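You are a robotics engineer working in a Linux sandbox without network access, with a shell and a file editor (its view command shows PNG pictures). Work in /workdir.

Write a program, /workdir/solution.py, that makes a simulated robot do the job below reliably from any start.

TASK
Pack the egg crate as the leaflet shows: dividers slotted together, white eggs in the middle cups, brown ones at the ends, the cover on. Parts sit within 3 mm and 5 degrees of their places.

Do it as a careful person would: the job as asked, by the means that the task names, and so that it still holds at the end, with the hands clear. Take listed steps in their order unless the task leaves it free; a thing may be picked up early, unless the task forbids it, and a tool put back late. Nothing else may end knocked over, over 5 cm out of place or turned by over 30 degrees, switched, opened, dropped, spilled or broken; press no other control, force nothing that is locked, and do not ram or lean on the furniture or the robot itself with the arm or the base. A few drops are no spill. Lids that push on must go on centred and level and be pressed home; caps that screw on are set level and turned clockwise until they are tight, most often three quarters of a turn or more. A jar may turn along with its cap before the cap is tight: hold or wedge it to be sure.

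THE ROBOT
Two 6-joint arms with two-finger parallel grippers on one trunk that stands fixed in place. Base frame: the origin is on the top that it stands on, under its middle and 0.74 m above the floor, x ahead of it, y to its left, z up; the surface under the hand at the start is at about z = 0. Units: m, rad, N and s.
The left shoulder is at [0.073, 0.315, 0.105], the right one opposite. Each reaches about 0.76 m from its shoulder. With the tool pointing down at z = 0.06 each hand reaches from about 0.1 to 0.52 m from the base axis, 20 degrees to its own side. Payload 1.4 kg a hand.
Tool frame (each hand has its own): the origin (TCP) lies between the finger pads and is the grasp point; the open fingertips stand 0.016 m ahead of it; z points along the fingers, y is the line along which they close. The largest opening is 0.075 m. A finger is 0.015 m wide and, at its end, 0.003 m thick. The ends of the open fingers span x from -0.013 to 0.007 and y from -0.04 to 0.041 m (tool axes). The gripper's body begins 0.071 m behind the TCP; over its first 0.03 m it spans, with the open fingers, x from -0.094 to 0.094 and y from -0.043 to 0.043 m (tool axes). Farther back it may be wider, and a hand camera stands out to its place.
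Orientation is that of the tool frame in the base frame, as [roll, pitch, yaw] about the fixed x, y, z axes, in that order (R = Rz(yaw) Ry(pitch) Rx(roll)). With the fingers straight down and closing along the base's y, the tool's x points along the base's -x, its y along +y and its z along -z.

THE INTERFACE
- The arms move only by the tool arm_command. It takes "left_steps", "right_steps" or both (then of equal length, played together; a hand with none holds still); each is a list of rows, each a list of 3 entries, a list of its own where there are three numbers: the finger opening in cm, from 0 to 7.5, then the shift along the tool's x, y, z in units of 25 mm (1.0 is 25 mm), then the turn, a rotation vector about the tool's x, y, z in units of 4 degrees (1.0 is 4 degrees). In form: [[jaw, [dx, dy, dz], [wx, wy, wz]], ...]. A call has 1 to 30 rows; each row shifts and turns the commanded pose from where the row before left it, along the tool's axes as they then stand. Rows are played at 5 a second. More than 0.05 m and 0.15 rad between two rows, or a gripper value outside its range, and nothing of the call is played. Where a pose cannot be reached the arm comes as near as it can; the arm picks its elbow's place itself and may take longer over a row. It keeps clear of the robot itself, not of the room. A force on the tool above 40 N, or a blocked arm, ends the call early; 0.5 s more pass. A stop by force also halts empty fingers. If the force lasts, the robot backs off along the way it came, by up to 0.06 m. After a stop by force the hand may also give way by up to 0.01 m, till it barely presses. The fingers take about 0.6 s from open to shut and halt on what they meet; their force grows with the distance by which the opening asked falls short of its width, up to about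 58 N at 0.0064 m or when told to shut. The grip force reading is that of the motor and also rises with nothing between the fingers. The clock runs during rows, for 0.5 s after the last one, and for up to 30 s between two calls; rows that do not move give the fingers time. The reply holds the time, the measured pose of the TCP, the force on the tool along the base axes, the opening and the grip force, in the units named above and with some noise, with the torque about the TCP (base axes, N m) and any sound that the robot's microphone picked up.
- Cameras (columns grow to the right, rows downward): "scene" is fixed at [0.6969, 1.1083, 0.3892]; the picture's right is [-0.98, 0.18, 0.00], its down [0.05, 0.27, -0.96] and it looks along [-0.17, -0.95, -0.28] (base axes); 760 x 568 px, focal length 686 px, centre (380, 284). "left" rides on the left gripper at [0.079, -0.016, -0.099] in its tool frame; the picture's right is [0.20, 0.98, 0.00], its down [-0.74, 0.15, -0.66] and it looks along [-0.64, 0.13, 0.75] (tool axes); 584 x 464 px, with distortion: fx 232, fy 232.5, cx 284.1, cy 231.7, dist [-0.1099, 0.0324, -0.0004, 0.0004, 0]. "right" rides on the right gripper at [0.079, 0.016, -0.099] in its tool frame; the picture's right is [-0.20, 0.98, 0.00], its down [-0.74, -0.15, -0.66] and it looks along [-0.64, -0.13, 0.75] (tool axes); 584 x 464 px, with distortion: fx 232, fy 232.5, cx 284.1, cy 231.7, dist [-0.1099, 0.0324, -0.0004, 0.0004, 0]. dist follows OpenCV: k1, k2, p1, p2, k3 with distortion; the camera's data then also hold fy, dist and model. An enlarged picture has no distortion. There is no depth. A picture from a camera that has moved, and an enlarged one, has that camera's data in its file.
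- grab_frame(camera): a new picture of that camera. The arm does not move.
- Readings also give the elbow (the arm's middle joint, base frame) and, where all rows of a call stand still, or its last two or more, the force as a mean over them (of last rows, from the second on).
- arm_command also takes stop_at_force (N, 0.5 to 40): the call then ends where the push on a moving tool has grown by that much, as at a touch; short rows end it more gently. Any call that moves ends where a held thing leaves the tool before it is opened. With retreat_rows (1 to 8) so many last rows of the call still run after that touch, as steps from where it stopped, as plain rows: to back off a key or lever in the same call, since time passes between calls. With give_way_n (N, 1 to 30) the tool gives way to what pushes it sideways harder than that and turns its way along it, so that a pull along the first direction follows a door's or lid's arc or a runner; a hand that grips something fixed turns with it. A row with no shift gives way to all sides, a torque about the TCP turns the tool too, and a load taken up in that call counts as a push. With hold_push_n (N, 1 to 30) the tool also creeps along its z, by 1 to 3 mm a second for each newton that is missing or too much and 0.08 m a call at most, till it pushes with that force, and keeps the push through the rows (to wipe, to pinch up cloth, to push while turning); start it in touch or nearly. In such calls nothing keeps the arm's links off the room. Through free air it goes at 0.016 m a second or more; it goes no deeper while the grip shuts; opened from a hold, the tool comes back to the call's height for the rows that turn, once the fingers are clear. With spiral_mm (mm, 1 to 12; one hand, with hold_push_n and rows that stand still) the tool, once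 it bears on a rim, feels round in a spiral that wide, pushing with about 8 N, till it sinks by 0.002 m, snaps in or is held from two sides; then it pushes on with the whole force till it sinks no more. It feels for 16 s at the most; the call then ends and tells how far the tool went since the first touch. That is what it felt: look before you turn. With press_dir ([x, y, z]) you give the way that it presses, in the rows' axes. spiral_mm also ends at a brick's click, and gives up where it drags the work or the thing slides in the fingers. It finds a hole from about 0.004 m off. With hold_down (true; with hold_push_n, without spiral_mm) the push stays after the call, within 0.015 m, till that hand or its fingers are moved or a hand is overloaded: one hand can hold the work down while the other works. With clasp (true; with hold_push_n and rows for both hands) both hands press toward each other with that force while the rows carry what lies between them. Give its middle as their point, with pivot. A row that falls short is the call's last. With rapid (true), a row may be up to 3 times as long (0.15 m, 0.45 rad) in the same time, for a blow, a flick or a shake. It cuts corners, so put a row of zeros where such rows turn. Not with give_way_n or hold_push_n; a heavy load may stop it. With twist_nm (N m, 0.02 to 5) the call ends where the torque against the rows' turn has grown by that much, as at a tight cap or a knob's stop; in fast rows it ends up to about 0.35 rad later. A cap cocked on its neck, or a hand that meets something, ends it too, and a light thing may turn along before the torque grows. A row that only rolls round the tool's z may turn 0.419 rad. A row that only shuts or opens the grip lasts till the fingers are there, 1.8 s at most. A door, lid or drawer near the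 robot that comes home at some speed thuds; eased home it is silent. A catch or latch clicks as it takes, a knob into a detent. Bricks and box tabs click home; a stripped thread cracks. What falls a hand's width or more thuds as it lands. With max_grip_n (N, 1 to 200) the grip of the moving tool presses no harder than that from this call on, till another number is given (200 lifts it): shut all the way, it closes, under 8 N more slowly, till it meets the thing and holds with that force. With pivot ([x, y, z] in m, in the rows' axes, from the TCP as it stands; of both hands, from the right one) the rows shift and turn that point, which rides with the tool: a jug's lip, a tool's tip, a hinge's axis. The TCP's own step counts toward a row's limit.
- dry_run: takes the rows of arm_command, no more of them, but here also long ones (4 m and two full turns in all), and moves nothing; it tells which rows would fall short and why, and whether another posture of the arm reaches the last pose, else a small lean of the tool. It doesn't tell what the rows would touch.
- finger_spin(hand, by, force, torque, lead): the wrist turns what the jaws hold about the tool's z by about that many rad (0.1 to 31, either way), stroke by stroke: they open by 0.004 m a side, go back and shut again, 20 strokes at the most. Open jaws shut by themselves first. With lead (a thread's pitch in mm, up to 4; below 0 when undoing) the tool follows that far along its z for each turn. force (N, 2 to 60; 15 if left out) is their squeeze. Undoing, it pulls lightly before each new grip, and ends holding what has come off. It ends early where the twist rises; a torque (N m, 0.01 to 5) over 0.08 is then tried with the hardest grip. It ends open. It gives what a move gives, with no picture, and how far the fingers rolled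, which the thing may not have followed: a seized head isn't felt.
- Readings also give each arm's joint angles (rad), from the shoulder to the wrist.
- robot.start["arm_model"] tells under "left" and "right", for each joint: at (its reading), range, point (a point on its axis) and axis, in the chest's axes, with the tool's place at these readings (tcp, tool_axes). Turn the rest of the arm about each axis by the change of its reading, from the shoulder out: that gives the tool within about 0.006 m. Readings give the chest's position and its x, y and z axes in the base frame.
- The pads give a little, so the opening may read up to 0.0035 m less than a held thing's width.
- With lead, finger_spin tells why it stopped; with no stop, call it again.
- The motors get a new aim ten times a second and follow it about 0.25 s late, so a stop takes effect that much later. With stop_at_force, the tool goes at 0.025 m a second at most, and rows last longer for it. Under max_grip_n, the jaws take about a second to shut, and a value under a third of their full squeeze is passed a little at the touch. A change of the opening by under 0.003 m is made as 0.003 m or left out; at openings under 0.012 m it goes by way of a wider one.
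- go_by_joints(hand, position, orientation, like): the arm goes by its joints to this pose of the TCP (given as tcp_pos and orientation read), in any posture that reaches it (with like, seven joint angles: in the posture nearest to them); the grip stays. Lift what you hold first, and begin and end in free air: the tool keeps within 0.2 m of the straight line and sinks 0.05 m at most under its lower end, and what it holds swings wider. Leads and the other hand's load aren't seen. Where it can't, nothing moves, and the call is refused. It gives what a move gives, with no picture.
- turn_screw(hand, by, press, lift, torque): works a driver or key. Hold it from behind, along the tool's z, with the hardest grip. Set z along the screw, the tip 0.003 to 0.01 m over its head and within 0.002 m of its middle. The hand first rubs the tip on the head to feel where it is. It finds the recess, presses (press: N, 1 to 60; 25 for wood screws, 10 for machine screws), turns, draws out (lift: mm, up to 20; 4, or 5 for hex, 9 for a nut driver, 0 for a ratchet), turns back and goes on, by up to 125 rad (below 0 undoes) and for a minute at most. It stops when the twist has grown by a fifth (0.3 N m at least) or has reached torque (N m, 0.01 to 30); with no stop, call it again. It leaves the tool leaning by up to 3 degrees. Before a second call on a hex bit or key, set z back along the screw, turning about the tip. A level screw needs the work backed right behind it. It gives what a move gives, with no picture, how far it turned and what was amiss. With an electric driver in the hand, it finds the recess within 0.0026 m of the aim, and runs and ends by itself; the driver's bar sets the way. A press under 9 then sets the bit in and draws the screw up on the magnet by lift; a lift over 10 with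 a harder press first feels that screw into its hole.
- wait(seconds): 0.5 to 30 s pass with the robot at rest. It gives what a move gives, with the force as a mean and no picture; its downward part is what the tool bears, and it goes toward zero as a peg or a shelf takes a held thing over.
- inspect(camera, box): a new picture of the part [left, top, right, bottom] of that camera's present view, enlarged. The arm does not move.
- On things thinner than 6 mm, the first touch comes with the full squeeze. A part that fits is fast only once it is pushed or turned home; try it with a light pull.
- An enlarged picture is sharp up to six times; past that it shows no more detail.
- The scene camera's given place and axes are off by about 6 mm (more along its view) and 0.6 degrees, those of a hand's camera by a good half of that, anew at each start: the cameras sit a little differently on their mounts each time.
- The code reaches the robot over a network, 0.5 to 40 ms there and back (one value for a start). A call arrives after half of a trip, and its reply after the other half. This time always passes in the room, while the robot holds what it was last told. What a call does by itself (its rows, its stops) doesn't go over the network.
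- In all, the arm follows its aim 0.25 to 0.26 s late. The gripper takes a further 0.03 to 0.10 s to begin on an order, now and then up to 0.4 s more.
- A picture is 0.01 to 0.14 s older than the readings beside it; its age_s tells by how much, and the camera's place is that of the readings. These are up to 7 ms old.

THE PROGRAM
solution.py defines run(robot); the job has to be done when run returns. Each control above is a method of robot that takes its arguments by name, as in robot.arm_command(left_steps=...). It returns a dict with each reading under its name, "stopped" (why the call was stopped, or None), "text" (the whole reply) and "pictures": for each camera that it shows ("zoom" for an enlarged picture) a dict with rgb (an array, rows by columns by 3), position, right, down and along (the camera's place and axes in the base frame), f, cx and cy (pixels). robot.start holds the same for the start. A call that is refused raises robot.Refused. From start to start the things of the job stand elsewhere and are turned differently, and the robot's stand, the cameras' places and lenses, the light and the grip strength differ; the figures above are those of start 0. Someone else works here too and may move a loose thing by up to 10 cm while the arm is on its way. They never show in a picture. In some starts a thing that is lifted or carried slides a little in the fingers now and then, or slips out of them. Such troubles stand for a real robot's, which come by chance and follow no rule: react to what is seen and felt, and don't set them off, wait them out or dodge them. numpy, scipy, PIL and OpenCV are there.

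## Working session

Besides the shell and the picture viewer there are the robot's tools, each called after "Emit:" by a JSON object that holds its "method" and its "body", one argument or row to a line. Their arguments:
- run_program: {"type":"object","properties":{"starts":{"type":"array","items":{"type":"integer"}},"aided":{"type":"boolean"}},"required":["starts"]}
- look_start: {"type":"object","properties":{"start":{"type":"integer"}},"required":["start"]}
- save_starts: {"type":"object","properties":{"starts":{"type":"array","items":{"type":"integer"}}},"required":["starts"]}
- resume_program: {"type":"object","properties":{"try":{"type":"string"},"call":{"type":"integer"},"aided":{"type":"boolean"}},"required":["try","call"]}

Start 0 reads:
t: 0.0
left_tcp_pos: [0.1966, 0.5249, 0.1253]
left_orientation: [3.131, -0.007, 3.141]
left_ft_force: [0.7, -0.8, -0.4]
left_wrist_torque: [-0.02, 0.04, 0.0]
left_grip_width: 0.075
left_grasp_force: 0.0
left_joint angles: [-0.887, 0.058, 0.0, 1.766, 1.314, 1.583, -0.887]
left_elbow: [0.082, 0.3269, 0.3689]
right_tcp_pos: [0.2983, -0.2431, 0.1272]
right_orientation: [3.14, -0.012, 3.14]
right_ft_force: [0.1, 0.5, 0.0]
right_wrist_torque: [-0.02, -0.02, -0.01]
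right_grip_width: 0.075
right_grasp_force: 0.0
right_joint angles: [0.195, 0.07, 0.0, 1.747, 1.335, 1.566, 0.197]
right_elbow: [0.0981, -0.2928, 0.3681]
chest position: [-0.0, -0.0001, 0.1051]
chest axes: [[1.0, 0.0, 0.0], [0.0, 1.0, 0.0], [0.0, 0.0, 1.0]]
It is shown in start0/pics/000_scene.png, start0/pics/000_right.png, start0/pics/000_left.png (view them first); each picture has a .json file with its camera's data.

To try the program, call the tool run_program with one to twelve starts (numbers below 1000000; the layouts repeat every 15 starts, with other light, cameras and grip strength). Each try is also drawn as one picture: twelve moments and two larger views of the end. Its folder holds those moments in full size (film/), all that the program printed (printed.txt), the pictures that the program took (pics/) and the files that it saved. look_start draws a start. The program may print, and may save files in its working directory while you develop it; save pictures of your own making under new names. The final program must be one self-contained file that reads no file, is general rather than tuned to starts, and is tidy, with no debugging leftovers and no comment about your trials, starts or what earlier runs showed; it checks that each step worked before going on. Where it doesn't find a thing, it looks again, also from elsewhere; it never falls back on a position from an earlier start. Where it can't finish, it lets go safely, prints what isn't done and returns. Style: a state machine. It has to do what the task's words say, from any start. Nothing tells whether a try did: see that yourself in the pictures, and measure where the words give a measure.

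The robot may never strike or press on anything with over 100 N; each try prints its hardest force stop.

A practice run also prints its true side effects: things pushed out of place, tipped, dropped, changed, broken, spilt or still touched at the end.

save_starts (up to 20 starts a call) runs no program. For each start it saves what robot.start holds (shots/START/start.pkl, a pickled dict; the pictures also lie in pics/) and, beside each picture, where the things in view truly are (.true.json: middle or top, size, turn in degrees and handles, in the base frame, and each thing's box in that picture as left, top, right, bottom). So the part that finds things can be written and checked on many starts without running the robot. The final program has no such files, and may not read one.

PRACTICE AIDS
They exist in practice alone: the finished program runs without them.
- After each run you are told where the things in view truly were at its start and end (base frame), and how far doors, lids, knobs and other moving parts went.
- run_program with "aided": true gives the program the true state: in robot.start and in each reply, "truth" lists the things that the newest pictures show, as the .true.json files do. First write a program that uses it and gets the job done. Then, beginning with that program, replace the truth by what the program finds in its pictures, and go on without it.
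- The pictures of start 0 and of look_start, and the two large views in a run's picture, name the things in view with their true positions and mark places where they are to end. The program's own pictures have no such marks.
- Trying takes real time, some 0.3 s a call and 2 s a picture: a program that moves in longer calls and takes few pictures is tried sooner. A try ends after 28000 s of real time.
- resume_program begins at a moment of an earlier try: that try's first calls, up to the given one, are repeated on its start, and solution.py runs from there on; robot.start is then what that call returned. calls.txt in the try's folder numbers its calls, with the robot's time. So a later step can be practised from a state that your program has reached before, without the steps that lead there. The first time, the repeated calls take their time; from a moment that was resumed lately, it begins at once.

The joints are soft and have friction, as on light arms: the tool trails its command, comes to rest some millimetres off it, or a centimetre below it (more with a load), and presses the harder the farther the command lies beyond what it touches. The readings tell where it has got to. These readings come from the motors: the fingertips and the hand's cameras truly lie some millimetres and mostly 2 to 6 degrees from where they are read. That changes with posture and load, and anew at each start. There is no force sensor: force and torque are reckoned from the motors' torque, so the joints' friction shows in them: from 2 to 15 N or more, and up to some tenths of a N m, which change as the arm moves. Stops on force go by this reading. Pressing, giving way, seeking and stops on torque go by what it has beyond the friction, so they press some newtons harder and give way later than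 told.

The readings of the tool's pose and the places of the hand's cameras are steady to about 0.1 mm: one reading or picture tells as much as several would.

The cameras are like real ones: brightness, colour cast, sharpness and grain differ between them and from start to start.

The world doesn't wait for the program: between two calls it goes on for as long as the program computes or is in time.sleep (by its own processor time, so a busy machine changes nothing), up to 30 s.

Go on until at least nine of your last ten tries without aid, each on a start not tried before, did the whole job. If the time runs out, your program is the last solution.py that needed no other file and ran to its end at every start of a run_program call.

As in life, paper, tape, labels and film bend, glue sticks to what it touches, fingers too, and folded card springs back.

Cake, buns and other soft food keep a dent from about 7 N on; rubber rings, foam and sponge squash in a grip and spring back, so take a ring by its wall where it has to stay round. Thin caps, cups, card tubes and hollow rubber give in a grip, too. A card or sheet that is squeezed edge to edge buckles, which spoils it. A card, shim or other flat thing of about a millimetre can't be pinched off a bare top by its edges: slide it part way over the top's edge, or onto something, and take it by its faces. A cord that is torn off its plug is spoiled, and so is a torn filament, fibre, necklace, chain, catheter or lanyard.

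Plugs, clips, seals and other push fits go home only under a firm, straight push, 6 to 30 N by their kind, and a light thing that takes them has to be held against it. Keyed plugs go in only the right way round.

```bash
cd /workdir; ls -laR . | head -50; cat start0/pics/*.json; nproc; free -g; python3 -V
```

```text
.:
total 16
drwxr-xr-x  4 agent agent 4096 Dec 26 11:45 .
drwxr-xr-x 22 root  root  4096 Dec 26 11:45 ..
drwxr-xr-x  2 agent agent 4096 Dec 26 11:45 pics
drwxr-xr-x  3 agent agent 4096 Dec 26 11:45 start0

./pics:
total 8
drwxr-xr-x 2 agent agent 4096 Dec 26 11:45 .
drwxr-xr-x 4 agent agent 4096 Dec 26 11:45 ..

./start0:
total 12
drwxr-xr-x 3 agent agent 4096 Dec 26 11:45 .
drwxr-xr-x 4 agent agent 4096 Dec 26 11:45 ..
drwxr-xr-x 2 agent agent 4096 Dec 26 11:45 pics

./start0/pics:
total 1468
drwxr-xr-x 2 agent agent   4096 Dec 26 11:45 .
drwxr-xr-x 3 agent agent   4096 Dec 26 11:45 ..
-rw-r--r-- 1 agent agent    276 Jan  1  1970 000_left.json
-rw-r--r-- 1 agent agent 455136 Jan  1  1970 000_left.png
-rw-r--r-- 1 agent agent    279 Jan  1  1970 000_right.json
-rw-r--r-- 1 agent agent 349580 Jan  1  1970 000_right.png
-rw-r--r-- 1 agent agent    198 Jan  1  1970 000_scene.json
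-rw-r--r-- 1 agent agent 670758 Jan  1  1970 000_scene.png
{"position": [0.1178, 0.5072, 0.2247], "right": [-0.2037, 0.979, 0.0114], "down": [0.7422, 0.1468, 0.6539], "along": [0.6385, 0.1416, -0.7565], "f": 232.0, "cx": 284.1, "cy": 231.7, "fy": 232.5, "dist": [-0.1099, 0.0324, -0.0004, 0.0004, 0], "model": "radial", "age_s": 0.031}{"position": [0.2199, -0.2265, 0.2261], "right": [0.2042, 0.9789, 0.0003], "down": [0.7453, -0.1557, 0.6483], "along": [0.6347, -0.1321, -0.7613], "f": 232.0, "cx": 284.1, "cy": 231.7, "fy": 232.5, "dist": [-0.1099, 0.0324, -0.0004, 0.0004, 0], "model": "radial", "age_s": 0.046}{"position": [0.6969, 1.1083, 0.3892], "right": [-0.9836, 0.1801, 0.0], "down": [0.0497, 0.2713, -0.9612], "along": [-0.1731, -0.9455, -0.2758], "f": 686.1, "cx": 380.0, "cy": 284.0, "age_s": 0.058}2
               total        used        free      shared  buff/cache   available
Mem:               3           0           3           0           0           3
Swap:              0           0           0
Python 3.13.15
```

View /workdir/start0/pics/000_scene.png

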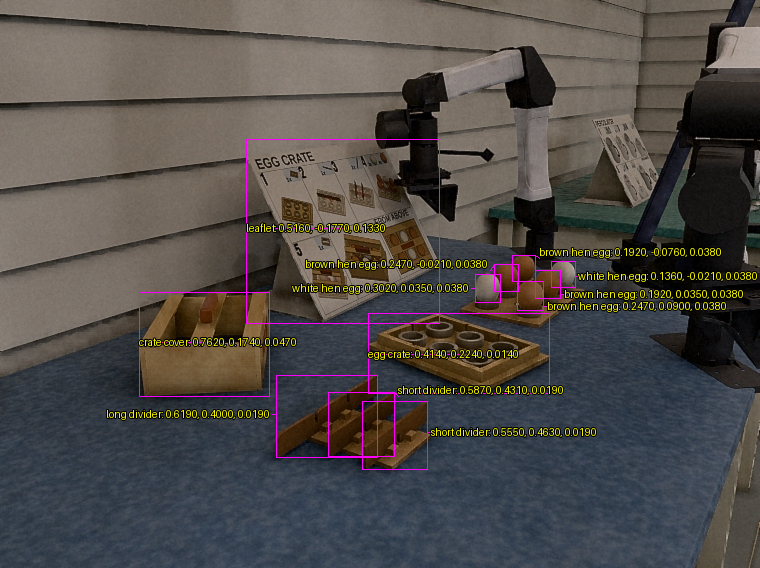

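View /workdir/start0/pics/000_right.png

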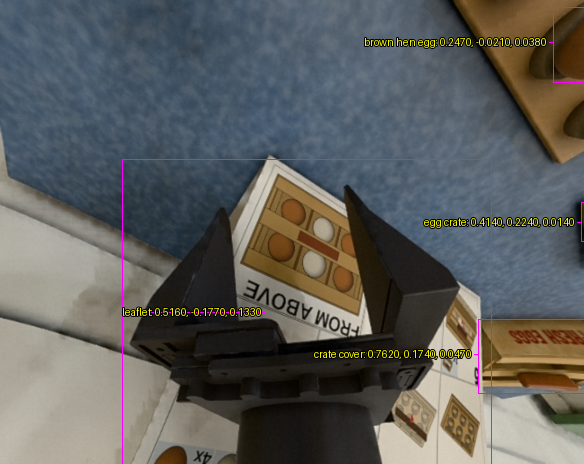

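View /workdir/start0/pics/000_left.png

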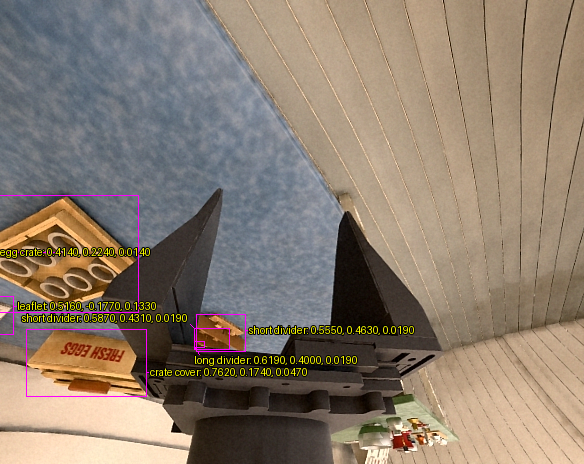

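Emit:
{"method": "save_starts", "body": {
  "starts": [0,1,2,3,4,5,6,7,8,9,10,11,12,13,14]
}}

```text
shots/0: start.pkl, pics/000_scene.true.json, pics/000_right.true.json, pics/000_left.true.json
shots/1: start.pkl, pics/000_scene.true.json, pics/000_right.true.json, pics/000_left.true.json
shots/2: start.pkl, pics/000_scene.true.json, pics/000_right.true.json, pics/000_left.true.json
shots/3: start.pkl, pics/000_scene.true.json, pics/000_right.true.json, pics/000_left.true.json
shots/4: start.pkl, pics/000_scene.true.json, pics/000_right.true.json, pics/000_left.true.json
shots/5: start.pkl, pics/000_scene.true.json, pics/000_right.true.json, pics/000_left.true.json
shots/6: start.pkl, pics/000_scene.true.json, pics/000_right.true.json, pics/000_left.true.json
shots/7: start.pkl, pics/000_scene.true.json, pics/000_right.true.json, pics/000_left.true.json
shots/8: start.pkl, pics/000_scene.true.json, pics/000_right.true.json, pics/000_left.true.json
shots/9: start.pkl, pics/000_scene.true.json, pics/000_right.true.json, pics/000_left.true.json
shots/10: start.pkl, pics/000_scene.true.json, pics/000_right.true.json, pics/000_left.true.json
shots/11: start.pkl, pics/000_scene.true.json, pics/000_right.true.json, pics/000_left.true.json
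shots/12: start.pkl, pics/000_scene.true.json, pics/000_right.true.json, pics/000_left.true.json
shots/13: start.pkl, pics/000_scene.true.json, pics/000_right.true.json, pics/000_left.true.json
shots/14: start.pkl, pics/000_scene.true.json, pics/000_right.true.json, pics/000_left.true.json
```

```bash
cd /workdir; ls -R shots/0; cat shots/0/pics/000_scene.true.json; echo; python3 -c "
import pickle
d=pickle.load(open('shots/0/start.pkl','rb'))
for k,v in d.items():
    if k=='pictures':
        for c,p in v.items():
            print(c,{a:(b.shape if hasattr(b,'shape') and a=='rgb' else b) for a,b in p.items()})
    else: print(k,':',v)
"; pip list 2>/dev/null
```

```text
shots/0:
pics
start.pkl

shots/0/pics:
000_left.json
000_left.png
000_left.true.json
000_right.json
000_right.png
000_right.true.json
000_scene.json
000_scene.png
000_scene.true.json
{"time_s": 0.0, "things": [{"name": "egg crate", "centre": [0.414, 0.224, 0.014], "size": [0.214, 0.154, 0.027], "yaw": 123.0, "tilt": 0, "foot_top_z": [0.0, 0.027], "box": [368, 313, 549, 393]}, {"name": "long divider", "centre": [0.619, 0.4, 0.019], "size": [0.183, 0.004, 0.026], "yaw": -135.0, "tilt": 0, "foot_top_z": [0.006, 0.032], "box": [276, 375, 377, 457]}, {"name": "short divider", "centre": [0.555, 0.463, 0.019], "size": [0.123, 0.004, 0.026], "yaw": -135.0, "tilt": 0, "foot_top_z": [0.006, 0.032], "box": [362, 401, 427, 469]}, {"name": "short divider", "centre": [0.587, 0.431, 0.019], "size": [0.123, 0.004, 0.026], "yaw": -135.0, "tilt": 0, "foot_top_z": [0.006, 0.032], "box": [328, 392, 394, 456]}, {"name": "brown hen egg", "centre": [0.247, -0.021, 0.038], "size": [0.043, 0.043, 0.057], "yaw": -135.0, "tilt": 0, "foot_top_z": [0.01, 0.066], "box": [494, 264, 518, 291]}, {"name": "white hen egg", "centre": [0.302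, 0.035, 0.038], "size": [0.043, 0.043, 0.057], "yaw": -135.0, "tilt": 0, "foot_top_z": [0.01, 0.066], "box": [475, 274, 500, 302]}, {"name": "brown hen egg", "centre": [0.192, -0.076, 0.038], "size": [0.043, 0.043, 0.057], "yaw": -135.0, "tilt": 0, "foot_top_z": [0.01, 0.066], "box": [512, 255, 535, 281]}, {"name": "brown hen egg", "centre": [0.247, 0.09, 0.038], "size": [0.043, 0.043, 0.057], "yaw": -135.0, "tilt": 0, "foot_top_z": [0.01, 0.066], "box": [517, 281, 543, 310]}, {"name": "white hen egg", "centre": [0.136, -0.021, 0.038], "size": [0.043, 0.043, 0.057], "yaw": -135.0, "tilt": 0, "foot_top_z": [0.01, 0.066], "box": [551, 261, 575, 287]}, {"name": "brown hen egg", "centre": [0.192, 0.035, 0.038], "size": [0.043, 0.043, 0.057], "yaw": -135.0, "tilt": 0, "foot_top_z": [0.01, 0.066], "box": [535, 270, 560, 298]}, {"name": "crate cover", "centre": [0.762, 0.174, 0.047], "size": [0.209, 0.149, 0.093], "yaw": -95.0, "tilt": 0, "foot_top_z": [0.0, 0.093], "box": [139, 292, 269, 396]}, {"name": "leaflet", "centre": [0.516, -0.177, 0.133], "size": [0.42, 0.193, 0.265], "yaw": -133.0, "tilt": 0, "foot_top_z": [0.0, 0.265], "box": [246, 139, 439, 323]}]}
stopped : None
text : t: 0.0
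left_tcp_pos: [0.1966, 0.5249, 0.1253]
left_orientation: [3.131, -0.007, 3.141]
left_ft_force: [0.7, -0.8, -0.4]
left_wrist_torque: [-0.02, 0.04, 0.0]
left_grip_width: 0.075
left_grasp_force: 0.0
left_joint angles: [-0.887, 0.058, 0.0, 1.766, 1.314, 1.583, -0.887]
left_elbow: [0.082, 0.3269, 0.3689]
right_tcp_pos: [0.2983, -0.2431, 0.1272]
right_orientation: [3.14, -0.012, 3.14]
right_ft_force: [0.1, 0.5, 0.0]
right_wrist_torque: [-0.02, -0.02, -0.01]
right_grip_width: 0.075
right_grasp_force: 0.0
right_joint angles: [0.195, 0.07, 0.0, 1.747, 1.335, 1.566, 0.197]
right_elbow: [0.0981, -0.2928, 0.3681]
chest position: [-0.0, -0.0001, 0.1051]
chest axes: [[1.0, 0.0, 0.0], [0.0, 1.0, 0.0], [0.0, 0.0, 1.0]]
t : 0.0
left_tcp_pos : [0.1966, 0.5249, 0.1253]
left_orientation : [3.131, -0.007, 3.141]
left_ft_force : [0.7, -0.8, -0.4]
left_wrist_torque : [-0.02, 0.04, 0.0]
left_grip_width : 0.075
left_grasp_force : 0.0
left_joint angles : [-0.887, 0.058, 0.0, 1.766, 1.314, 1.583, -0.887]
left_elbow : [0.082, 0.3269, 0.3689]
right_tcp_pos : [0.2983, -0.2431, 0.1272]
right_orientation : [3.14, -0.012, 3.14]
right_ft_force : [0.1, 0.5, 0.0]
right_wrist_torque : [-0.02, -0.02, -0.01]
right_grip_width : 0.075
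right_grasp_force : 0.0
right_joint angles : [0.195, 0.07, 0.0, 1.747, 1.335, 1.566, 0.197]
right_elbow : [0.0981, -0.2928, 0.3681]
chest position : [-0.0, -0.0001, 0.1051]
chest axes : [[1.0, 0.0, 0.0], [0.0, 1.0, 0.0], [0.0, 0.0, 1.0]]
scene {'position': array([0.6969, 1.1083, 0.3892]), 'right': array([-0.9836,  0.1801,  0.    ]), 'down': array([ 0.0497,  0.2713, -0.9612]), 'along': array([-0.1731, -0.9455, -0.2758]), 'f': 686.1, 'cx': 380.0, 'cy': 284.0, 'age_s': 0.058, 'rgb': (568, 760, 3)}
right {'position': array([ 0.2199, -0.2265,  0.2261]), 'right': array([2.042e-01, 9.789e-01, 3.000e-04]), 'down': array([ 0.7453, -0.1557,  0.6483]), 'along': array([ 0.6347, -0.1321, -0.7613]), 'f': 232.0, 'cx': 284.1, 'cy': 231.7, 'fy': 232.5, 'dist': array([-0.1099,  0.0324, -0.0004,  0.0004,  0.    ]), 'model': 'radial', 'age_s': 0.046, 'rgb': (464, 584, 3)}
left {'position': array([0.1178, 0.5072, 0.2247]), 'right': array([-0.2037,  0.979 ,  0.0114]), 'down': array([0.7422, 0.1468, 0.6539]), 'along': array([ 0.6385,  0.1416, -0.7565]), 'f': 232.0, 'cx': 284.1, 'cy': 231.7, 'fy': 232.5, 'dist': array([-0.1099,  0.0324, -0.0004,  0.0004,  0.    ]), 'model': 'radial', 'age_s': 0.031, 'rgb': (464, 584, 3)}
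arm_model : {'left': {'at': [-0.8875, 0.05794, 0.0, 1.7661, 1.31353, 1.58284, -0.8868], 'range': [[-2.58309, 3.01942], [-1.53589, 2.05949], [0.0, 0.0], [0.03491, 3.05433], [-1.53589, 1.53589], [0.03491, 3.10669], [-2.05949, 2.05949]], 'point': [[0.06, 0.3, -0.0409], [0.0726, 0.3155, 0.0], [0.0726, 0.3155, 0.0], [0.0823, 0.3274, 0.2636], [0.2415, 0.5229, 0.2603], [0.2666, 0.5538, 0.1865], [0.2415, 0.5236, 0.151]], 'axis': [[0.0, 0.0, -1.0], [-0.7755, 0.6314, 0.0], [0.0, 0.0, 0.0], [-0.7755, 0.6314, 0.0], [-0.7755, 0.6314, 0.0], [0.6314, 0.7755, 0.004], [0.0068, -0.0107, 0.9999]], 'slides': [False, False, False, False, False, False, False], 'tcp': [0.1966, 0.5249, 0.0203], 'tool_axes': [[-1.0, -0.0008, 0.0068], [-0.0007, 0.9999, 0.0107], [-0.0068, 0.0107, -0.9999]]}, 'right': {'at': [0.19548, 0.06929, 0.0, 1.74777, 1.33553, 1.56608, 0.19722], 'range': [[-2.58309, 3.01942], [-1.53589, 2.05949], [0.0, 0.0], [0.03491, 3.05433], [-1.53589, 1.53589], [0.03491, 3.10669], [-2.05949, 2.05949]], 'point': [[0.06, -0.3, -0.0409], [0.0796, -0.2961, 0.0], [0.0796, -0.2961, 0.0], [0.0976, -0.2925, 0.2634], [0.345, -0.2435, 0.2619], [0.3829, -0.236, 0.1874], [0.3438, -0.2436, 0.1526]], 'axis': [[0.0, 0.0, 1.0], [-0.1943, 0.9809, 0.0], [0.0, 0.0, 0.0], [-0.1943, 0.9809, 0.0], [-0.1943, 0.9809, 0.0], [-0.9809, -0.1943, 0.011], [-0.0117, 0.0026, -0.9999]], 'slides': [False, False, False, False, False, False, False], 'tcp': [0.2983, -0.2432, 0.0221], 'tool_axes': [[-0.9999, 0.0018, 0.0117], [0.0018, 1.0, 0.0025], [-0.0117, 0.0026, -0.9999]]}}
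```

```bash
cd /workdir; python3 -c "
import json,pickle,numpy as np
for s in range(15):
    t=json.load(open(f'shots/{s}/pics/000_scene.true.json'))
    d=pickle.load(open(f'shots/{s}/start.pkl','rb'))
    print('---',s, 'cam',d['pictures']['scene']['position'],d['pictures']['scene']['along'],d['pictures']['scene']['f'],'L',d['left_tcp_pos'],'R',d['right_tcp_pos'])
    for th in t['things']:
        print('  ',th['name'],th['centre'],th['size'],th['yaw'],th['foot_top_z'],{k:v for k,v in th.items() if k not in ('name','centre','size','yaw','foot_top_z','tilt','box')})
"; python3 -c "
import cv2,numpy,scipy,PIL;print(cv2.__version__,numpy.__version__,scipy.__version__,PIL.__version__)
import importlib
for m in ['matplotlib','sklearn','torch','numba','skimage','mujoco']:
    try: importlib.import_module(m); print(m,'ok')
    except Exception as e: print(m,'no')
"; which gcc g++ cc
```

```text
--- 0 cam [0.6969 1.1083 0.3892] [-0.1731 -0.9455 -0.2758] 686.1 L [0.1966, 0.5249, 0.1253] R [0.2983, -0.2431, 0.1272]
   egg crate [0.414, 0.224, 0.014] [0.214, 0.154, 0.027] 123.0 [0.0, 0.027] {}
   long divider [0.619, 0.4, 0.019] [0.183, 0.004, 0.026] -135.0 [0.006, 0.032] {}
   short divider [0.555, 0.463, 0.019] [0.123, 0.004, 0.026] -135.0 [0.006, 0.032] {}
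   short divider [0.587, 0.431, 0.019] [0.123, 0.004, 0.026] -135.0 [0.006, 0.032] {}
   brown hen egg [0.247, -0.021, 0.038] [0.043, 0.043, 0.057] -135.0 [0.01, 0.066] {}
   white hen egg [0.302, 0.035, 0.038] [0.043, 0.043, 0.057] -135.0 [0.01, 0.066] {}
   brown hen egg [0.192, -0.076, 0.038] [0.043, 0.043, 0.057] -135.0 [0.01, 0.066] {}
   brown hen egg [0.247, 0.09, 0.038] [0.043, 0.043, 0.057] -135.0 [0.01, 0.066] {}
   white hen egg [0.136, -0.021, 0.038] [0.043, 0.043, 0.057] -135.0 [0.01, 0.066] {}
   brown hen egg [0.192, 0.035, 0.038] [0.043, 0.043, 0.057] -135.0 [0.01, 0.066] {}
   crate cover [0.762, 0.174, 0.047] [0.209, 0.149, 0.093] -95.0 [0.0, 0.093] {}
   leaflet [0.516, -0.177, 0.133] [0.42, 0.193, 0.265] -133.0 [0.0, 0.265] {}
--- 1 cam [0.6827 1.4689 0.6863] [-0.1623 -0.8988 -0.4071] 780.3 L [0.1828, 0.5318, 0.1255] R [0.2966, -0.2435, 0.1266]
   egg crate [0.403, 0.153, 0.014] [0.214, 0.154, 0.027] -126.0 [0.0, 0.027] {}
   long divider [0.583, 0.435, 0.019] [0.183, 0.004, 0.026] -135.0 [0.006, 0.032] {}
   short divider [0.52, 0.499, 0.019] [0.123, 0.004, 0.026] -135.0 [0.006, 0.032] {}
   short divider [0.552, 0.467, 0.019] [0.123, 0.004, 0.026] -135.0 [0.006, 0.032] {}
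   brown hen egg [0.211, 0.015, 0.038] [0.043, 0.043, 0.057] -135.0 [0.01, 0.066] {}
   white hen egg [0.267, 0.07, 0.038] [0.043, 0.043, 0.057] -135.0 [0.01, 0.066] {}
   brown hen egg [0.156, -0.04, 0.038] [0.043, 0.043, 0.057] -135.0 [0.01, 0.066] {}
   brown hen egg [0.211, 0.125, 0.038] [0.043, 0.043, 0.057] -135.0 [0.01, 0.066] {}
   white hen egg [0.101, 0.015, 0.038] [0.043, 0.043, 0.057] -135.0 [0.01, 0.066] {}
   brown hen egg [0.156, 0.07, 0.038] [0.043, 0.043, 0.057] -135.0 [0.01, 0.066] {}
   crate cover [0.758, 0.305, 0.047] [0.209, 0.149, 0.093] 93.0 [0.0, 0.093] {}
   leaflet [0.516, -0.074, 0.133] [0.42, 0.193, 0.265] -126.0 [0.0, 0.265] {}
--- 2 cam [0.9058 1.3787 0.7199] [-0.2711 -0.8686 -0.4148] 780.3 L [0.2018, 0.5236, 0.1197] R [0.3038, -0.297, 0.1258]
   egg crate [0.405, 0.184, 0.014] [0.214, 0.154, 0.027] -94.0 [0.0, 0.027] {}
   long divider [0.583, 0.364, 0.019] [0.183, 0.004, 0.026] -135.0 [0.006, 0.032] {}
   short divider [0.52, 0.428, 0.019] [0.123, 0.004, 0.026] -135.0 [0.006, 0.032] {}
   short divider [0.552, 0.396, 0.019] [0.123, 0.004, 0.026] -135.0 [0.006, 0.032] {}
   brown hen egg [0.211, -0.056, 0.038] [0.043, 0.043, 0.057] -135.0 [0.01, 0.066] {}
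   white hen egg [0.267, -0.001, 0.038] [0.043, 0.043, 0.057] -135.0 [0.01, 0.066] {}
   brown hen egg [0.156, -0.111, 0.038] [0.043, 0.043, 0.057] -135.0 [0.01, 0.066] {}
   brown hen egg [0.211, 0.054, 0.038] [0.043, 0.043, 0.057] -135.0 [0.01, 0.066] {}
   white hen egg [0.101, -0.056, 0.038] [0.043, 0.043, 0.057] -135.0 [0.01, 0.066] {}
   brown hen egg [0.156, -0.001, 0.038] [0.043, 0.043, 0.057] -135.0 [0.01, 0.066] {}
   crate cover [0.778, 0.288, 0.047] [0.209, 0.149, 0.093] -179.0 [0.0, 0.093] {}
   leaflet [0.57, -0.136, 0.133] [0.42, 0.193, 0.265] -134.0 [0.0, 0.265] {}
--- 3 cam [0.8839 1.4228 0.7506] [-0.2436 -0.8644 -0.4398] 780.3 L [0.1853, 0.5318, 0.1215] R [0.3043, -0.2967, 0.1269]
   egg crate [0.463, 0.164, 0.014] [0.214, 0.154, 0.027] 70.0 [0.0, 0.027] {}
   long divider [0.583, 0.435, 0.019] [0.183, 0.004, 0.026] -135.0 [0.006, 0.032] {}
   short divider [0.52, 0.499, 0.019] [0.123, 0.004, 0.026] -135.0 [0.006, 0.032] {}
   short divider [0.552, 0.467, 0.019] [0.123, 0.004, 0.026] -135.0 [0.006, 0.032] {}
   brown hen egg [0.211, 0.015, 0.038] [0.043, 0.043, 0.057] -135.0 [0.01, 0.066] {}
   white hen egg [0.267, 0.07, 0.038] [0.043, 0.043, 0.057] -135.0 [0.01, 0.066] {}
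   brown hen egg [0.03, -0.159, 0.021] [0.043, 0.043, 0.057] -45.0 [-0.007, 0.049] {}
   brown hen egg [0.211, 0.125, 0.038] [0.043, 0.043, 0.057] -135.0 [0.01, 0.066] {}
   white hen egg [0.101, 0.015, 0.038] [0.043, 0.043, 0.057] -135.0 [0.01, 0.066] {}
   brown hen egg [0.156, 0.07, 0.038] [0.043, 0.043, 0.057] -135.0 [0.01, 0.066] {}
   crate cover [0.803, 0.331, 0.047] [0.209, 0.149, 0.093] 13.0 [0.0, 0.093] {}
   leaflet [0.544, -0.077, 0.133] [0.42, 0.193, 0.265] -135.0 [0.0, 0.265] {}
--- 4 cam [0.8595 1.1444 0.3701] [-0.4021 -0.885  -0.2348] 635.2 L [0.1925, 0.6268, 0.1152] R [0.307, -0.2971, 0.1802]
   egg crate [0.391, 0.246, 0.014] [0.214, 0.154, 0.027] -112.0 [0.0, 0.027] {}
   long divider [0.583, 0.435, 0.019] [0.183, 0.004, 0.026] -135.0 [0.006, 0.032] {}
   short divider [0.52, 0.499, 0.019] [0.123, 0.004, 0.026] -135.0 [0.006, 0.032] {}
   short divider [0.552, 0.467, 0.019] [0.123, 0.004, 0.026] -135.0 [0.006, 0.032] {}
   brown hen egg [0.211, 0.015, 0.038] [0.043, 0.043, 0.057] -135.0 [0.01, 0.066] {}
   white hen egg [0.267, 0.07, 0.038] [0.043, 0.043, 0.057] -135.0 [0.01, 0.066] {}
   brown hen egg [0.156, -0.04, 0.038] [0.043, 0.043, 0.057] -135.0 [0.01, 0.066] {}
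   brown hen egg [0.211, 0.125, 0.038] [0.043, 0.043, 0.057] -135.0 [0.01, 0.066] {}
   white hen egg [0.101, 0.015, 0.038] [0.043, 0.043, 0.057] -135.0 [0.01, 0.066] {}
   brown hen egg [0.156, 0.07, 0.038] [0.043, 0.043, 0.057] -135.0 [0.01, 0.066] {}
   crate cover [0.747, 0.358, 0.047] [0.209, 0.149, 0.093] -147.0 [0.0, 0.093] {}
   leaflet [0.499, -0.087, 0.133] [0.42, 0.193, 0.265] -138.0 [0.0, 0.265] {}
--- 5 cam [0.5592 1.1033 0.4784] [-0.1354 -0.9103 -0.3911] 614.3 L [0.1807, 0.5325, 0.1225] R [0.3073, -0.2972, 0.18]
   egg crate [0.408, 0.227, 0.014] [0.214, 0.154, 0.027] -135.0 [0.0, 0.027] {}
   long divider [0.583, 0.435, 0.019] [0.183, 0.004, 0.026] -135.0 [0.006, 0.032] {}
   short divider [0.52, 0.499, 0.019] [0.123, 0.004, 0.026] -135.0 [0.006, 0.032] {}
   short divider [0.552, 0.467, 0.019] [0.123, 0.004, 0.026] -135.0 [0.006, 0.032] {}
   brown hen egg [0.211, 0.015, 0.038] [0.043, 0.043, 0.057] -135.0 [0.01, 0.066] {}
   white hen egg [0.267, 0.07, 0.038] [0.043, 0.043, 0.057] -135.0 [0.01, 0.066] {}
   brown hen egg [0.116, -0.074, 0.028] [0.043, 0.043, 0.057] -152.0 [0.0, 0.057] {}
   brown hen egg [0.194, 0.213, 0.028] [0.043, 0.043, 0.057] 50.0 [0.0, 0.057] {}
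   white hen egg [0.101, 0.015, 0.038] [0.043, 0.043, 0.057] -135.0 [0.01, 0.066] {}
   brown hen egg [0.156, 0.07, 0.038] [0.043, 0.043, 0.057] -135.0 [0.01, 0.066] {}
   crate cover [0.735, 0.178, 0.047] [0.209, 0.149, 0.093] 30.0 [0.0, 0.093] {}
   leaflet [0.471, -0.129, 0.133] [0.42, 0.193, 0.265] -132.0 [0.0, 0.265] {}
--- 6 cam [0.6711 1.4691 0.6383] [-0.1698 -0.9101 -0.3781] 780.3 L [0.2202, 0.6159, 0.1067] R [0.307, -0.2967, 0.1803]
   egg crate [0.451, 0.149, 0.014] [0.214, 0.154, 0.027] 54.0 [0.0, 0.027] {}
   long divider [0.583, 0.435, 0.019] [0.183, 0.004, 0.026] -135.0 [0.006, 0.032] {}
   short divider [0.52, 0.499, 0.019] [0.123, 0.004, 0.026] -135.0 [0.006, 0.032] {}
   short divider [0.552, 0.467, 0.019] [0.123, 0.004, 0.026] -135.0 [0.006, 0.032] {}
   brown hen egg [0.211, 0.015, 0.038] [0.043, 0.043, 0.057] -135.0 [0.01, 0.066] {}
   white hen egg [0.267, 0.07, 0.038] [0.043, 0.043, 0.057] -135.0 [0.01, 0.066] {}
   brown hen egg [0.156, -0.04, 0.038] [0.043, 0.043, 0.057] -135.0 [0.01, 0.066] {}
   brown hen egg [0.264, 0.327, 0.028] [0.043, 0.043, 0.057] 132.0 [0.0, 0.057] {}
   white hen egg [0.101, 0.015, 0.038] [0.043, 0.043, 0.057] -135.0 [0.01, 0.066] {}
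   brown hen egg [0.156, 0.07, 0.038] [0.043, 0.043, 0.057] -135.0 [0.01, 0.066] {}
   crate cover [0.735, 0.329, 0.047] [0.209, 0.149, 0.093] -61.0 [0.0, 0.093] {}
   leaflet [0.507, -0.114, 0.133] [0.42, 0.193, 0.265] -133.0 [0.0, 0.265] {}
--- 7 cam [-0.4034 -0.4019  0.4825] [ 0.7973  0.4787 -0.3675] 642.1 L [0.1988, 0.524, 0.1273] R [0.2925, -0.3746, 0.1289]
   egg crate [0.435, 0.182, 0.014] [0.214, 0.154, 0.027] 41.0 [0.0, 0.027] {}
   long divider [0.583, 0.364, 0.019] [0.183, 0.004, 0.026] -135.0 [0.006, 0.032] {}
   short divider [0.52, 0.428, 0.019] [0.123, 0.004, 0.026] -135.0 [0.006, 0.032] {}
   short divider [0.552, 0.396, 0.019] [0.123, 0.004, 0.026] -135.0 [0.006, 0.032] {}
   brown hen egg [0.211, -0.056, 0.038] [0.043, 0.043, 0.057] -135.0 [0.01, 0.066] {}
   white hen egg [0.267, -0.001, 0.038] [0.043, 0.043, 0.057] -135.0 [0.01, 0.066] {}
   brown hen egg [0.156, -0.111, 0.038] [0.043, 0.043, 0.057] -135.0 [0.01, 0.066] {}
   brown hen egg [0.211, 0.054, 0.038] [0.043, 0.043, 0.057] -135.0 [0.01, 0.066] {}
   white hen egg [0.101, -0.056, 0.038] [0.043, 0.043, 0.057] -135.0 [0.01, 0.066] {}
   brown hen egg [0.156, -0.001, 0.038] [0.043, 0.043, 0.057] -135.0 [0.01, 0.066] {}
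   crate cover [0.774, 0.342, 0.047] [0.209, 0.149, 0.093] 122.0 [0.0, 0.093] {}
   leaflet [0.524, -0.142, 0.133] [0.42, 0.193, 0.265] -131.0 [0.0, 0.265] {}
--- 8 cam [0.0381 0.5883 1.0124] [ 0.2757 -0.4707 -0.8381] 650.6 L [0.3966, 0.2967, 0.1176] R [0.3955, -0.2968, 0.123]
   egg crate [0.277, 0.104, 0.014] [0.214, 0.154, 0.027] 13.0 [0.0, 0.027] {}
   long divider [0.305, 0.32, 0.019] [0.183, 0.004, 0.026] -90.0 [0.006, 0.032] {}
   short divider [0.215, 0.32, 0.019] [0.123, 0.004, 0.026] -90.0 [0.006, 0.032] {}
   short divider [0.26, 0.32, 0.019] [0.123, 0.004, 0.026] -90.0 [0.006, 0.032] {}
   brown hen egg [0.499, -0.245, 0.022] [0.043, 0.043, 0.057] 99.0 [-0.009, 0.054] {}
   white hen egg [0.339, -0.162, 0.038] [0.043, 0.043, 0.057] -90.0 [0.01, 0.066] {}
   brown hen egg [0.251, -0.388, 0.021] [0.043, 0.043, 0.057] -92.0 [-0.006, 0.048] {}
   brown hen egg [0.261, -0.162, 0.038] [0.043, 0.043, 0.057] -90.0 [0.01, 0.066] {}
   white hen egg [0.261, -0.318, 0.038] [0.043, 0.043, 0.057] -90.0 [0.01, 0.066] {}
   brown hen egg [0.261, -0.24, 0.038] [0.043, 0.043, 0.057] -90.0 [0.01, 0.066] {}
   crate cover [0.465, 0.387, 0.047] [0.209, 0.149, 0.093] 133.0 [0.0, 0.093] {}
   leaflet [0.618, -0.171, 0.133] [0.42, 0.193, 0.265] -93.0 [0.0, 0.265] {}
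--- 9 cam [-0.938  -0.1807  0.4259] [ 0.9347  0.2917 -0.2034] 780.3 L [0.2082, 0.5185, 0.1271] R [0.2911, -0.3748, 0.1258]
   egg crate [0.428, 0.185, 0.014] [0.214, 0.154, 0.027] -59.0 [0.0, 0.027] {}
   long divider [0.583, 0.364, 0.019] [0.183, 0.004, 0.026] -135.0 [0.006, 0.032] {}
   short divider [0.52, 0.428, 0.019] [0.123, 0.004, 0.026] -135.0 [0.006, 0.032] {}
   short divider [0.552, 0.396, 0.019] [0.123, 0.004, 0.026] -135.0 [0.006, 0.032] {}
   brown hen egg [0.211, -0.056, 0.038] [0.043, 0.043, 0.057] -135.0 [0.01, 0.066] {}
   white hen egg [0.267, -0.001, 0.038] [0.043, 0.043, 0.057] -135.0 [0.01, 0.066] {}
   brown hen egg [0.156, -0.111, 0.038] [0.043, 0.043, 0.057] -135.0 [0.01, 0.066] {}
   brown hen egg [0.332, 0.161, 0.023] [0.043, 0.043, 0.057] -90.0 [-0.015, 0.062] {}
   white hen egg [0.101, -0.056, 0.038] [0.043, 0.043, 0.057] -135.0 [0.01, 0.066] {}
   brown hen egg [0.156, -0.001, 0.038] [0.043, 0.043, 0.057] -135.0 [0.01, 0.066] {}
   crate cover [0.734, 0.197, 0.047] [0.209, 0.149, 0.093] 47.0 [0.0, 0.093] {}
   leaflet [0.527, -0.087, 0.133] [0.42, 0.193, 0.265] -136.0 [0.0, 0.265] {}
--- 10 cam [0.921  1.3453 0.7542] [-0.2555 -0.8548 -0.4517] 780.3 L [0.2032, 0.5213, 0.1275] R [0.2949, -0.3788, 0.1321]
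   egg crate [0.49, 0.213, 0.014] [0.214, 0.154, 0.027] 150.0 [0.0, 0.027] {}
   long divider [0.619, 0.4, 0.019] [0.183, 0.004, 0.026] -135.0 [0.006, 0.032] {}
   short divider [0.555, 0.463, 0.019] [0.123, 0.004, 0.026] -135.0 [0.006, 0.032] {}
   short divider [0.587, 0.431, 0.019] [0.123, 0.004, 0.026] -135.0 [0.006, 0.032] {}
   brown hen egg [0.247, -0.021, 0.038] [0.043, 0.043, 0.057] -135.0 [0.01, 0.066] {}
   white hen egg [0.302, 0.035, 0.038] [0.043, 0.043, 0.057] -135.0 [0.01, 0.066] {}
   brown hen egg [0.195, -0.168, 0.021] [0.043, 0.043, 0.057] -12.0 [-0.01, 0.052] {}
   brown hen egg [0.247, 0.09, 0.038] [0.043, 0.043, 0.057] -135.0 [0.01, 0.066] {}
   white hen egg [0.136, -0.021, 0.038] [0.043, 0.043, 0.057] -135.0 [0.01, 0.066] {}
   brown hen egg [0.192, 0.035, 0.038] [0.043, 0.043, 0.057] -135.0 [0.01, 0.066] {}
   crate cover [0.819, 0.236, 0.047] [0.209, 0.149, 0.093] -84.0 [0.0, 0.093] {}
   leaflet [0.495, -0.159, 0.133] [0.42, 0.193, 0.265] -143.0 [0.0, 0.265] {}
--- 11 cam [0.723  1.1074 0.5803] [-0.3397 -0.8108 -0.4766] 672.8 L [0.1602, 0.541, 0.1257] R [0.298, -0.2429, 0.1786]
   egg crate [0.334, 0.289, 0.014] [0.214, 0.154, 0.027] -134.0 [0.0, 0.027] {}
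   long divider [0.513, 0.506, 0.019] [0.183, 0.004, 0.026] -135.0 [0.006, 0.032] {}
   short divider [0.449, 0.569, 0.019] [0.123, 0.004, 0.026] -135.0 [0.006, 0.032] {}
   short divider [0.481, 0.537, 0.019] [0.123, 0.004, 0.026] -135.0 [0.006, 0.032] {}
   brown hen egg [0.141, 0.086, 0.038] [0.043, 0.043, 0.057] -135.0 [0.01, 0.066] {}
   white hen egg [0.196, 0.141, 0.038] [0.043, 0.043, 0.057] -135.0 [0.01, 0.066] {}
   brown hen egg [0.086, 0.03, 0.038] [0.043, 0.043, 0.057] -135.0 [0.01, 0.066] {}
   brown hen egg [0.141, 0.196, 0.038] [0.043, 0.043, 0.057] -135.0 [0.01, 0.066] {}
   white hen egg [0.03, 0.086, 0.038] [0.043, 0.043, 0.057] -135.0 [0.01, 0.066] {}
   brown hen egg [0.086, 0.141, 0.038] [0.043, 0.043, 0.057] -135.0 [0.01, 0.066] {}
   crate cover [0.635, 0.395, 0.047] [0.209, 0.149, 0.093] -13.0 [0.0, 0.093] {}
   leaflet [0.372, -0.007, 0.133] [0.42, 0.193, 0.265] -141.0 [0.0, 0.265] {}
--- 12 cam [0.7758 1.1034 0.46  ] [-0.2983 -0.8873 -0.3516] 650.7 L [0.1839, 0.5308, 0.1236] R [0.3041, -0.297, 0.1258]
   egg crate [0.487, 0.18, 0.014] [0.214, 0.154, 0.027] 22.0 [0.0, 0.027] {}
   long divider [0.583, 0.435, 0.019] [0.183, 0.004, 0.026] -135.0 [0.006, 0.032] {}
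   short divider [0.52, 0.499, 0.019] [0.123, 0.004, 0.026] -135.0 [0.006, 0.032] {}
   short divider [0.552, 0.467, 0.019] [0.123, 0.004, 0.026] -135.0 [0.006, 0.032] {}
   brown hen egg [0.211, 0.015, 0.038] [0.043, 0.043, 0.057] -135.0 [0.01, 0.066] {}
   white hen egg [0.267, 0.07, 0.038] [0.043, 0.043, 0.057] -135.0 [0.01, 0.066] {}
   brown hen egg [0.116, -0.125, 0.028] [0.043, 0.043, 0.057] -101.0 [0.0, 0.057] {}
   brown hen egg [0.211, 0.125, 0.038] [0.043, 0.043, 0.057] -135.0 [0.01, 0.066] {}
   white hen egg [0.101, 0.015, 0.038] [0.043, 0.043, 0.057] -135.0 [0.01, 0.066] {}
   brown hen egg [0.156, 0.07, 0.038] [0.043, 0.043, 0.057] -135.0 [0.01, 0.066] {}
   crate cover [0.719, 0.362, 0.047] [0.209, 0.149, 0.093] 87.0 [0.0, 0.093] {}
   leaflet [0.558, -0.073, 0.133] [0.42, 0.193, 0.265] -134.0 [0.0, 0.265] {}
--- 13 cam [0.8194 0.9563 0.4873] [-0.3932 -0.8285 -0.3986] 626.8 L [0.2114, 0.5164, 0.1248] R [0.2911, -0.375, 0.1259]
   egg crate [0.329, 0.21, 0.014] [0.214, 0.154, 0.027] 101.0 [0.0, 0.027] {}
   long divider [0.583, 0.364, 0.019] [0.183, 0.004, 0.026] -135.0 [0.006, 0.032] {}
   short divider [0.52, 0.428, 0.019] [0.123, 0.004, 0.026] -135.0 [0.006, 0.032] {}
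   short divider [0.552, 0.396, 0.019] [0.123, 0.004, 0.026] -135.0 [0.006, 0.032] {}
   brown hen egg [0.211, -0.056, 0.038] [0.043, 0.043, 0.057] -135.0 [0.01, 0.066] {}
   white hen egg [0.267, -0.001, 0.038] [0.043, 0.043, 0.057] -135.0 [0.01, 0.066] {}
   brown hen egg [0.253, -0.202, 0.028] [0.043, 0.043, 0.057] -48.0 [0.0, 0.057] {}
   brown hen egg [0.211, 0.054, 0.038] [0.043, 0.043, 0.057] -135.0 [0.01, 0.066] {}
   white hen egg [0.101, -0.056, 0.038] [0.043, 0.043, 0.057] -135.0 [0.01, 0.066] {}
   brown hen egg [0.156, -0.001, 0.038] [0.043, 0.043, 0.057] -135.0 [0.01, 0.066] {}
   crate cover [0.724, 0.17, 0.047] [0.209, 0.149, 0.093] -125.0 [0.0, 0.093] {}
   leaflet [0.522, -0.124, 0.133] [0.42, 0.193, 0.265] -135.0 [0.0, 0.265] {}
--- 14 cam [0.768  1.0766 0.4191] [-0.2993 -0.8979 -0.3227] 600.5 L [0.1689, 0.5376, 0.1254] R [0.3064, -0.297, 0.2923]
   egg crate [0.357, 0.267, 0.014] [0.214, 0.154, 0.027] -80.0 [0.0, 0.027] {}
   long divider [0.583, 0.435, 0.019] [0.183, 0.004, 0.026] -135.0 [0.006, 0.032] {}
   short divider [0.52, 0.499, 0.019] [0.123, 0.004, 0.026] -135.0 [0.006, 0.032] {}
   short divider [0.552, 0.467, 0.019] [0.123, 0.004, 0.026] -135.0 [0.006, 0.032] {}
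   brown hen egg [0.211, 0.015, 0.038] [0.043, 0.043, 0.057] -135.0 [0.01, 0.066] {}
   white hen egg [0.267, 0.07, 0.038] [0.043, 0.043, 0.057] -135.0 [0.01, 0.066] {}
   brown hen egg [-0.001, -0.133, 0.021] [0.043, 0.043, 0.057] -131.0 [-0.007, 0.049] {}
   brown hen egg [0.243, 0.188, 0.021] [0.043, 0.043, 0.057] 21.0 [-0.008, 0.051] {}
   white hen egg [0.101, 0.015, 0.038] [0.043, 0.043, 0.057] -135.0 [0.01, 0.066] {}
   brown hen egg [0.156, 0.07, 0.038] [0.043, 0.043, 0.057] -135.0 [0.01, 0.066] {}
   crate cover [0.752, 0.213, 0.047] [0.209, 0.149, 0.093] 165.0 [0.0, 0.093] {}
   leaflet [0.48, -0.094, 0.133] [0.42, 0.193, 0.265] -134.0 [0.0, 0.265] {}
4.12.0 2.3.5 1.16.1 12.3.0
matplotlib no
sklearn no
torch no
numba no
skimage no
mujoco okwhich: no gcc in (/usr/local/sbin:/usr/local/bin:/usr/sbin:/usr/bin:/sbin:/bin)
which: no g++ in (/usr/local/sbin:/usr/local/bin:/usr/sbin:/usr/bin:/sbin:/bin)
which: no cc in (/usr/local/sbin:/usr/local/bin:/usr/sbin:/usr/bin:/sbin:/bin)
```

```bash
cd /workdir; mkdir -p v; python3 -c "
import cv2,numpy as np
for k,ss in enumerate([[1,2,3,4],[5,6,7,8],[9,10,11,12],[13,14,0,0]]):
    im=[cv2.imread(f'shots/{s}/pics/000_scene.png') for s in ss]
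    cv2.imwrite(f'v/m{k}.png',np.vstack([np.hstack(im[:2]),np.hstack(im[2:])]))
"
```

```text
(no output)
```

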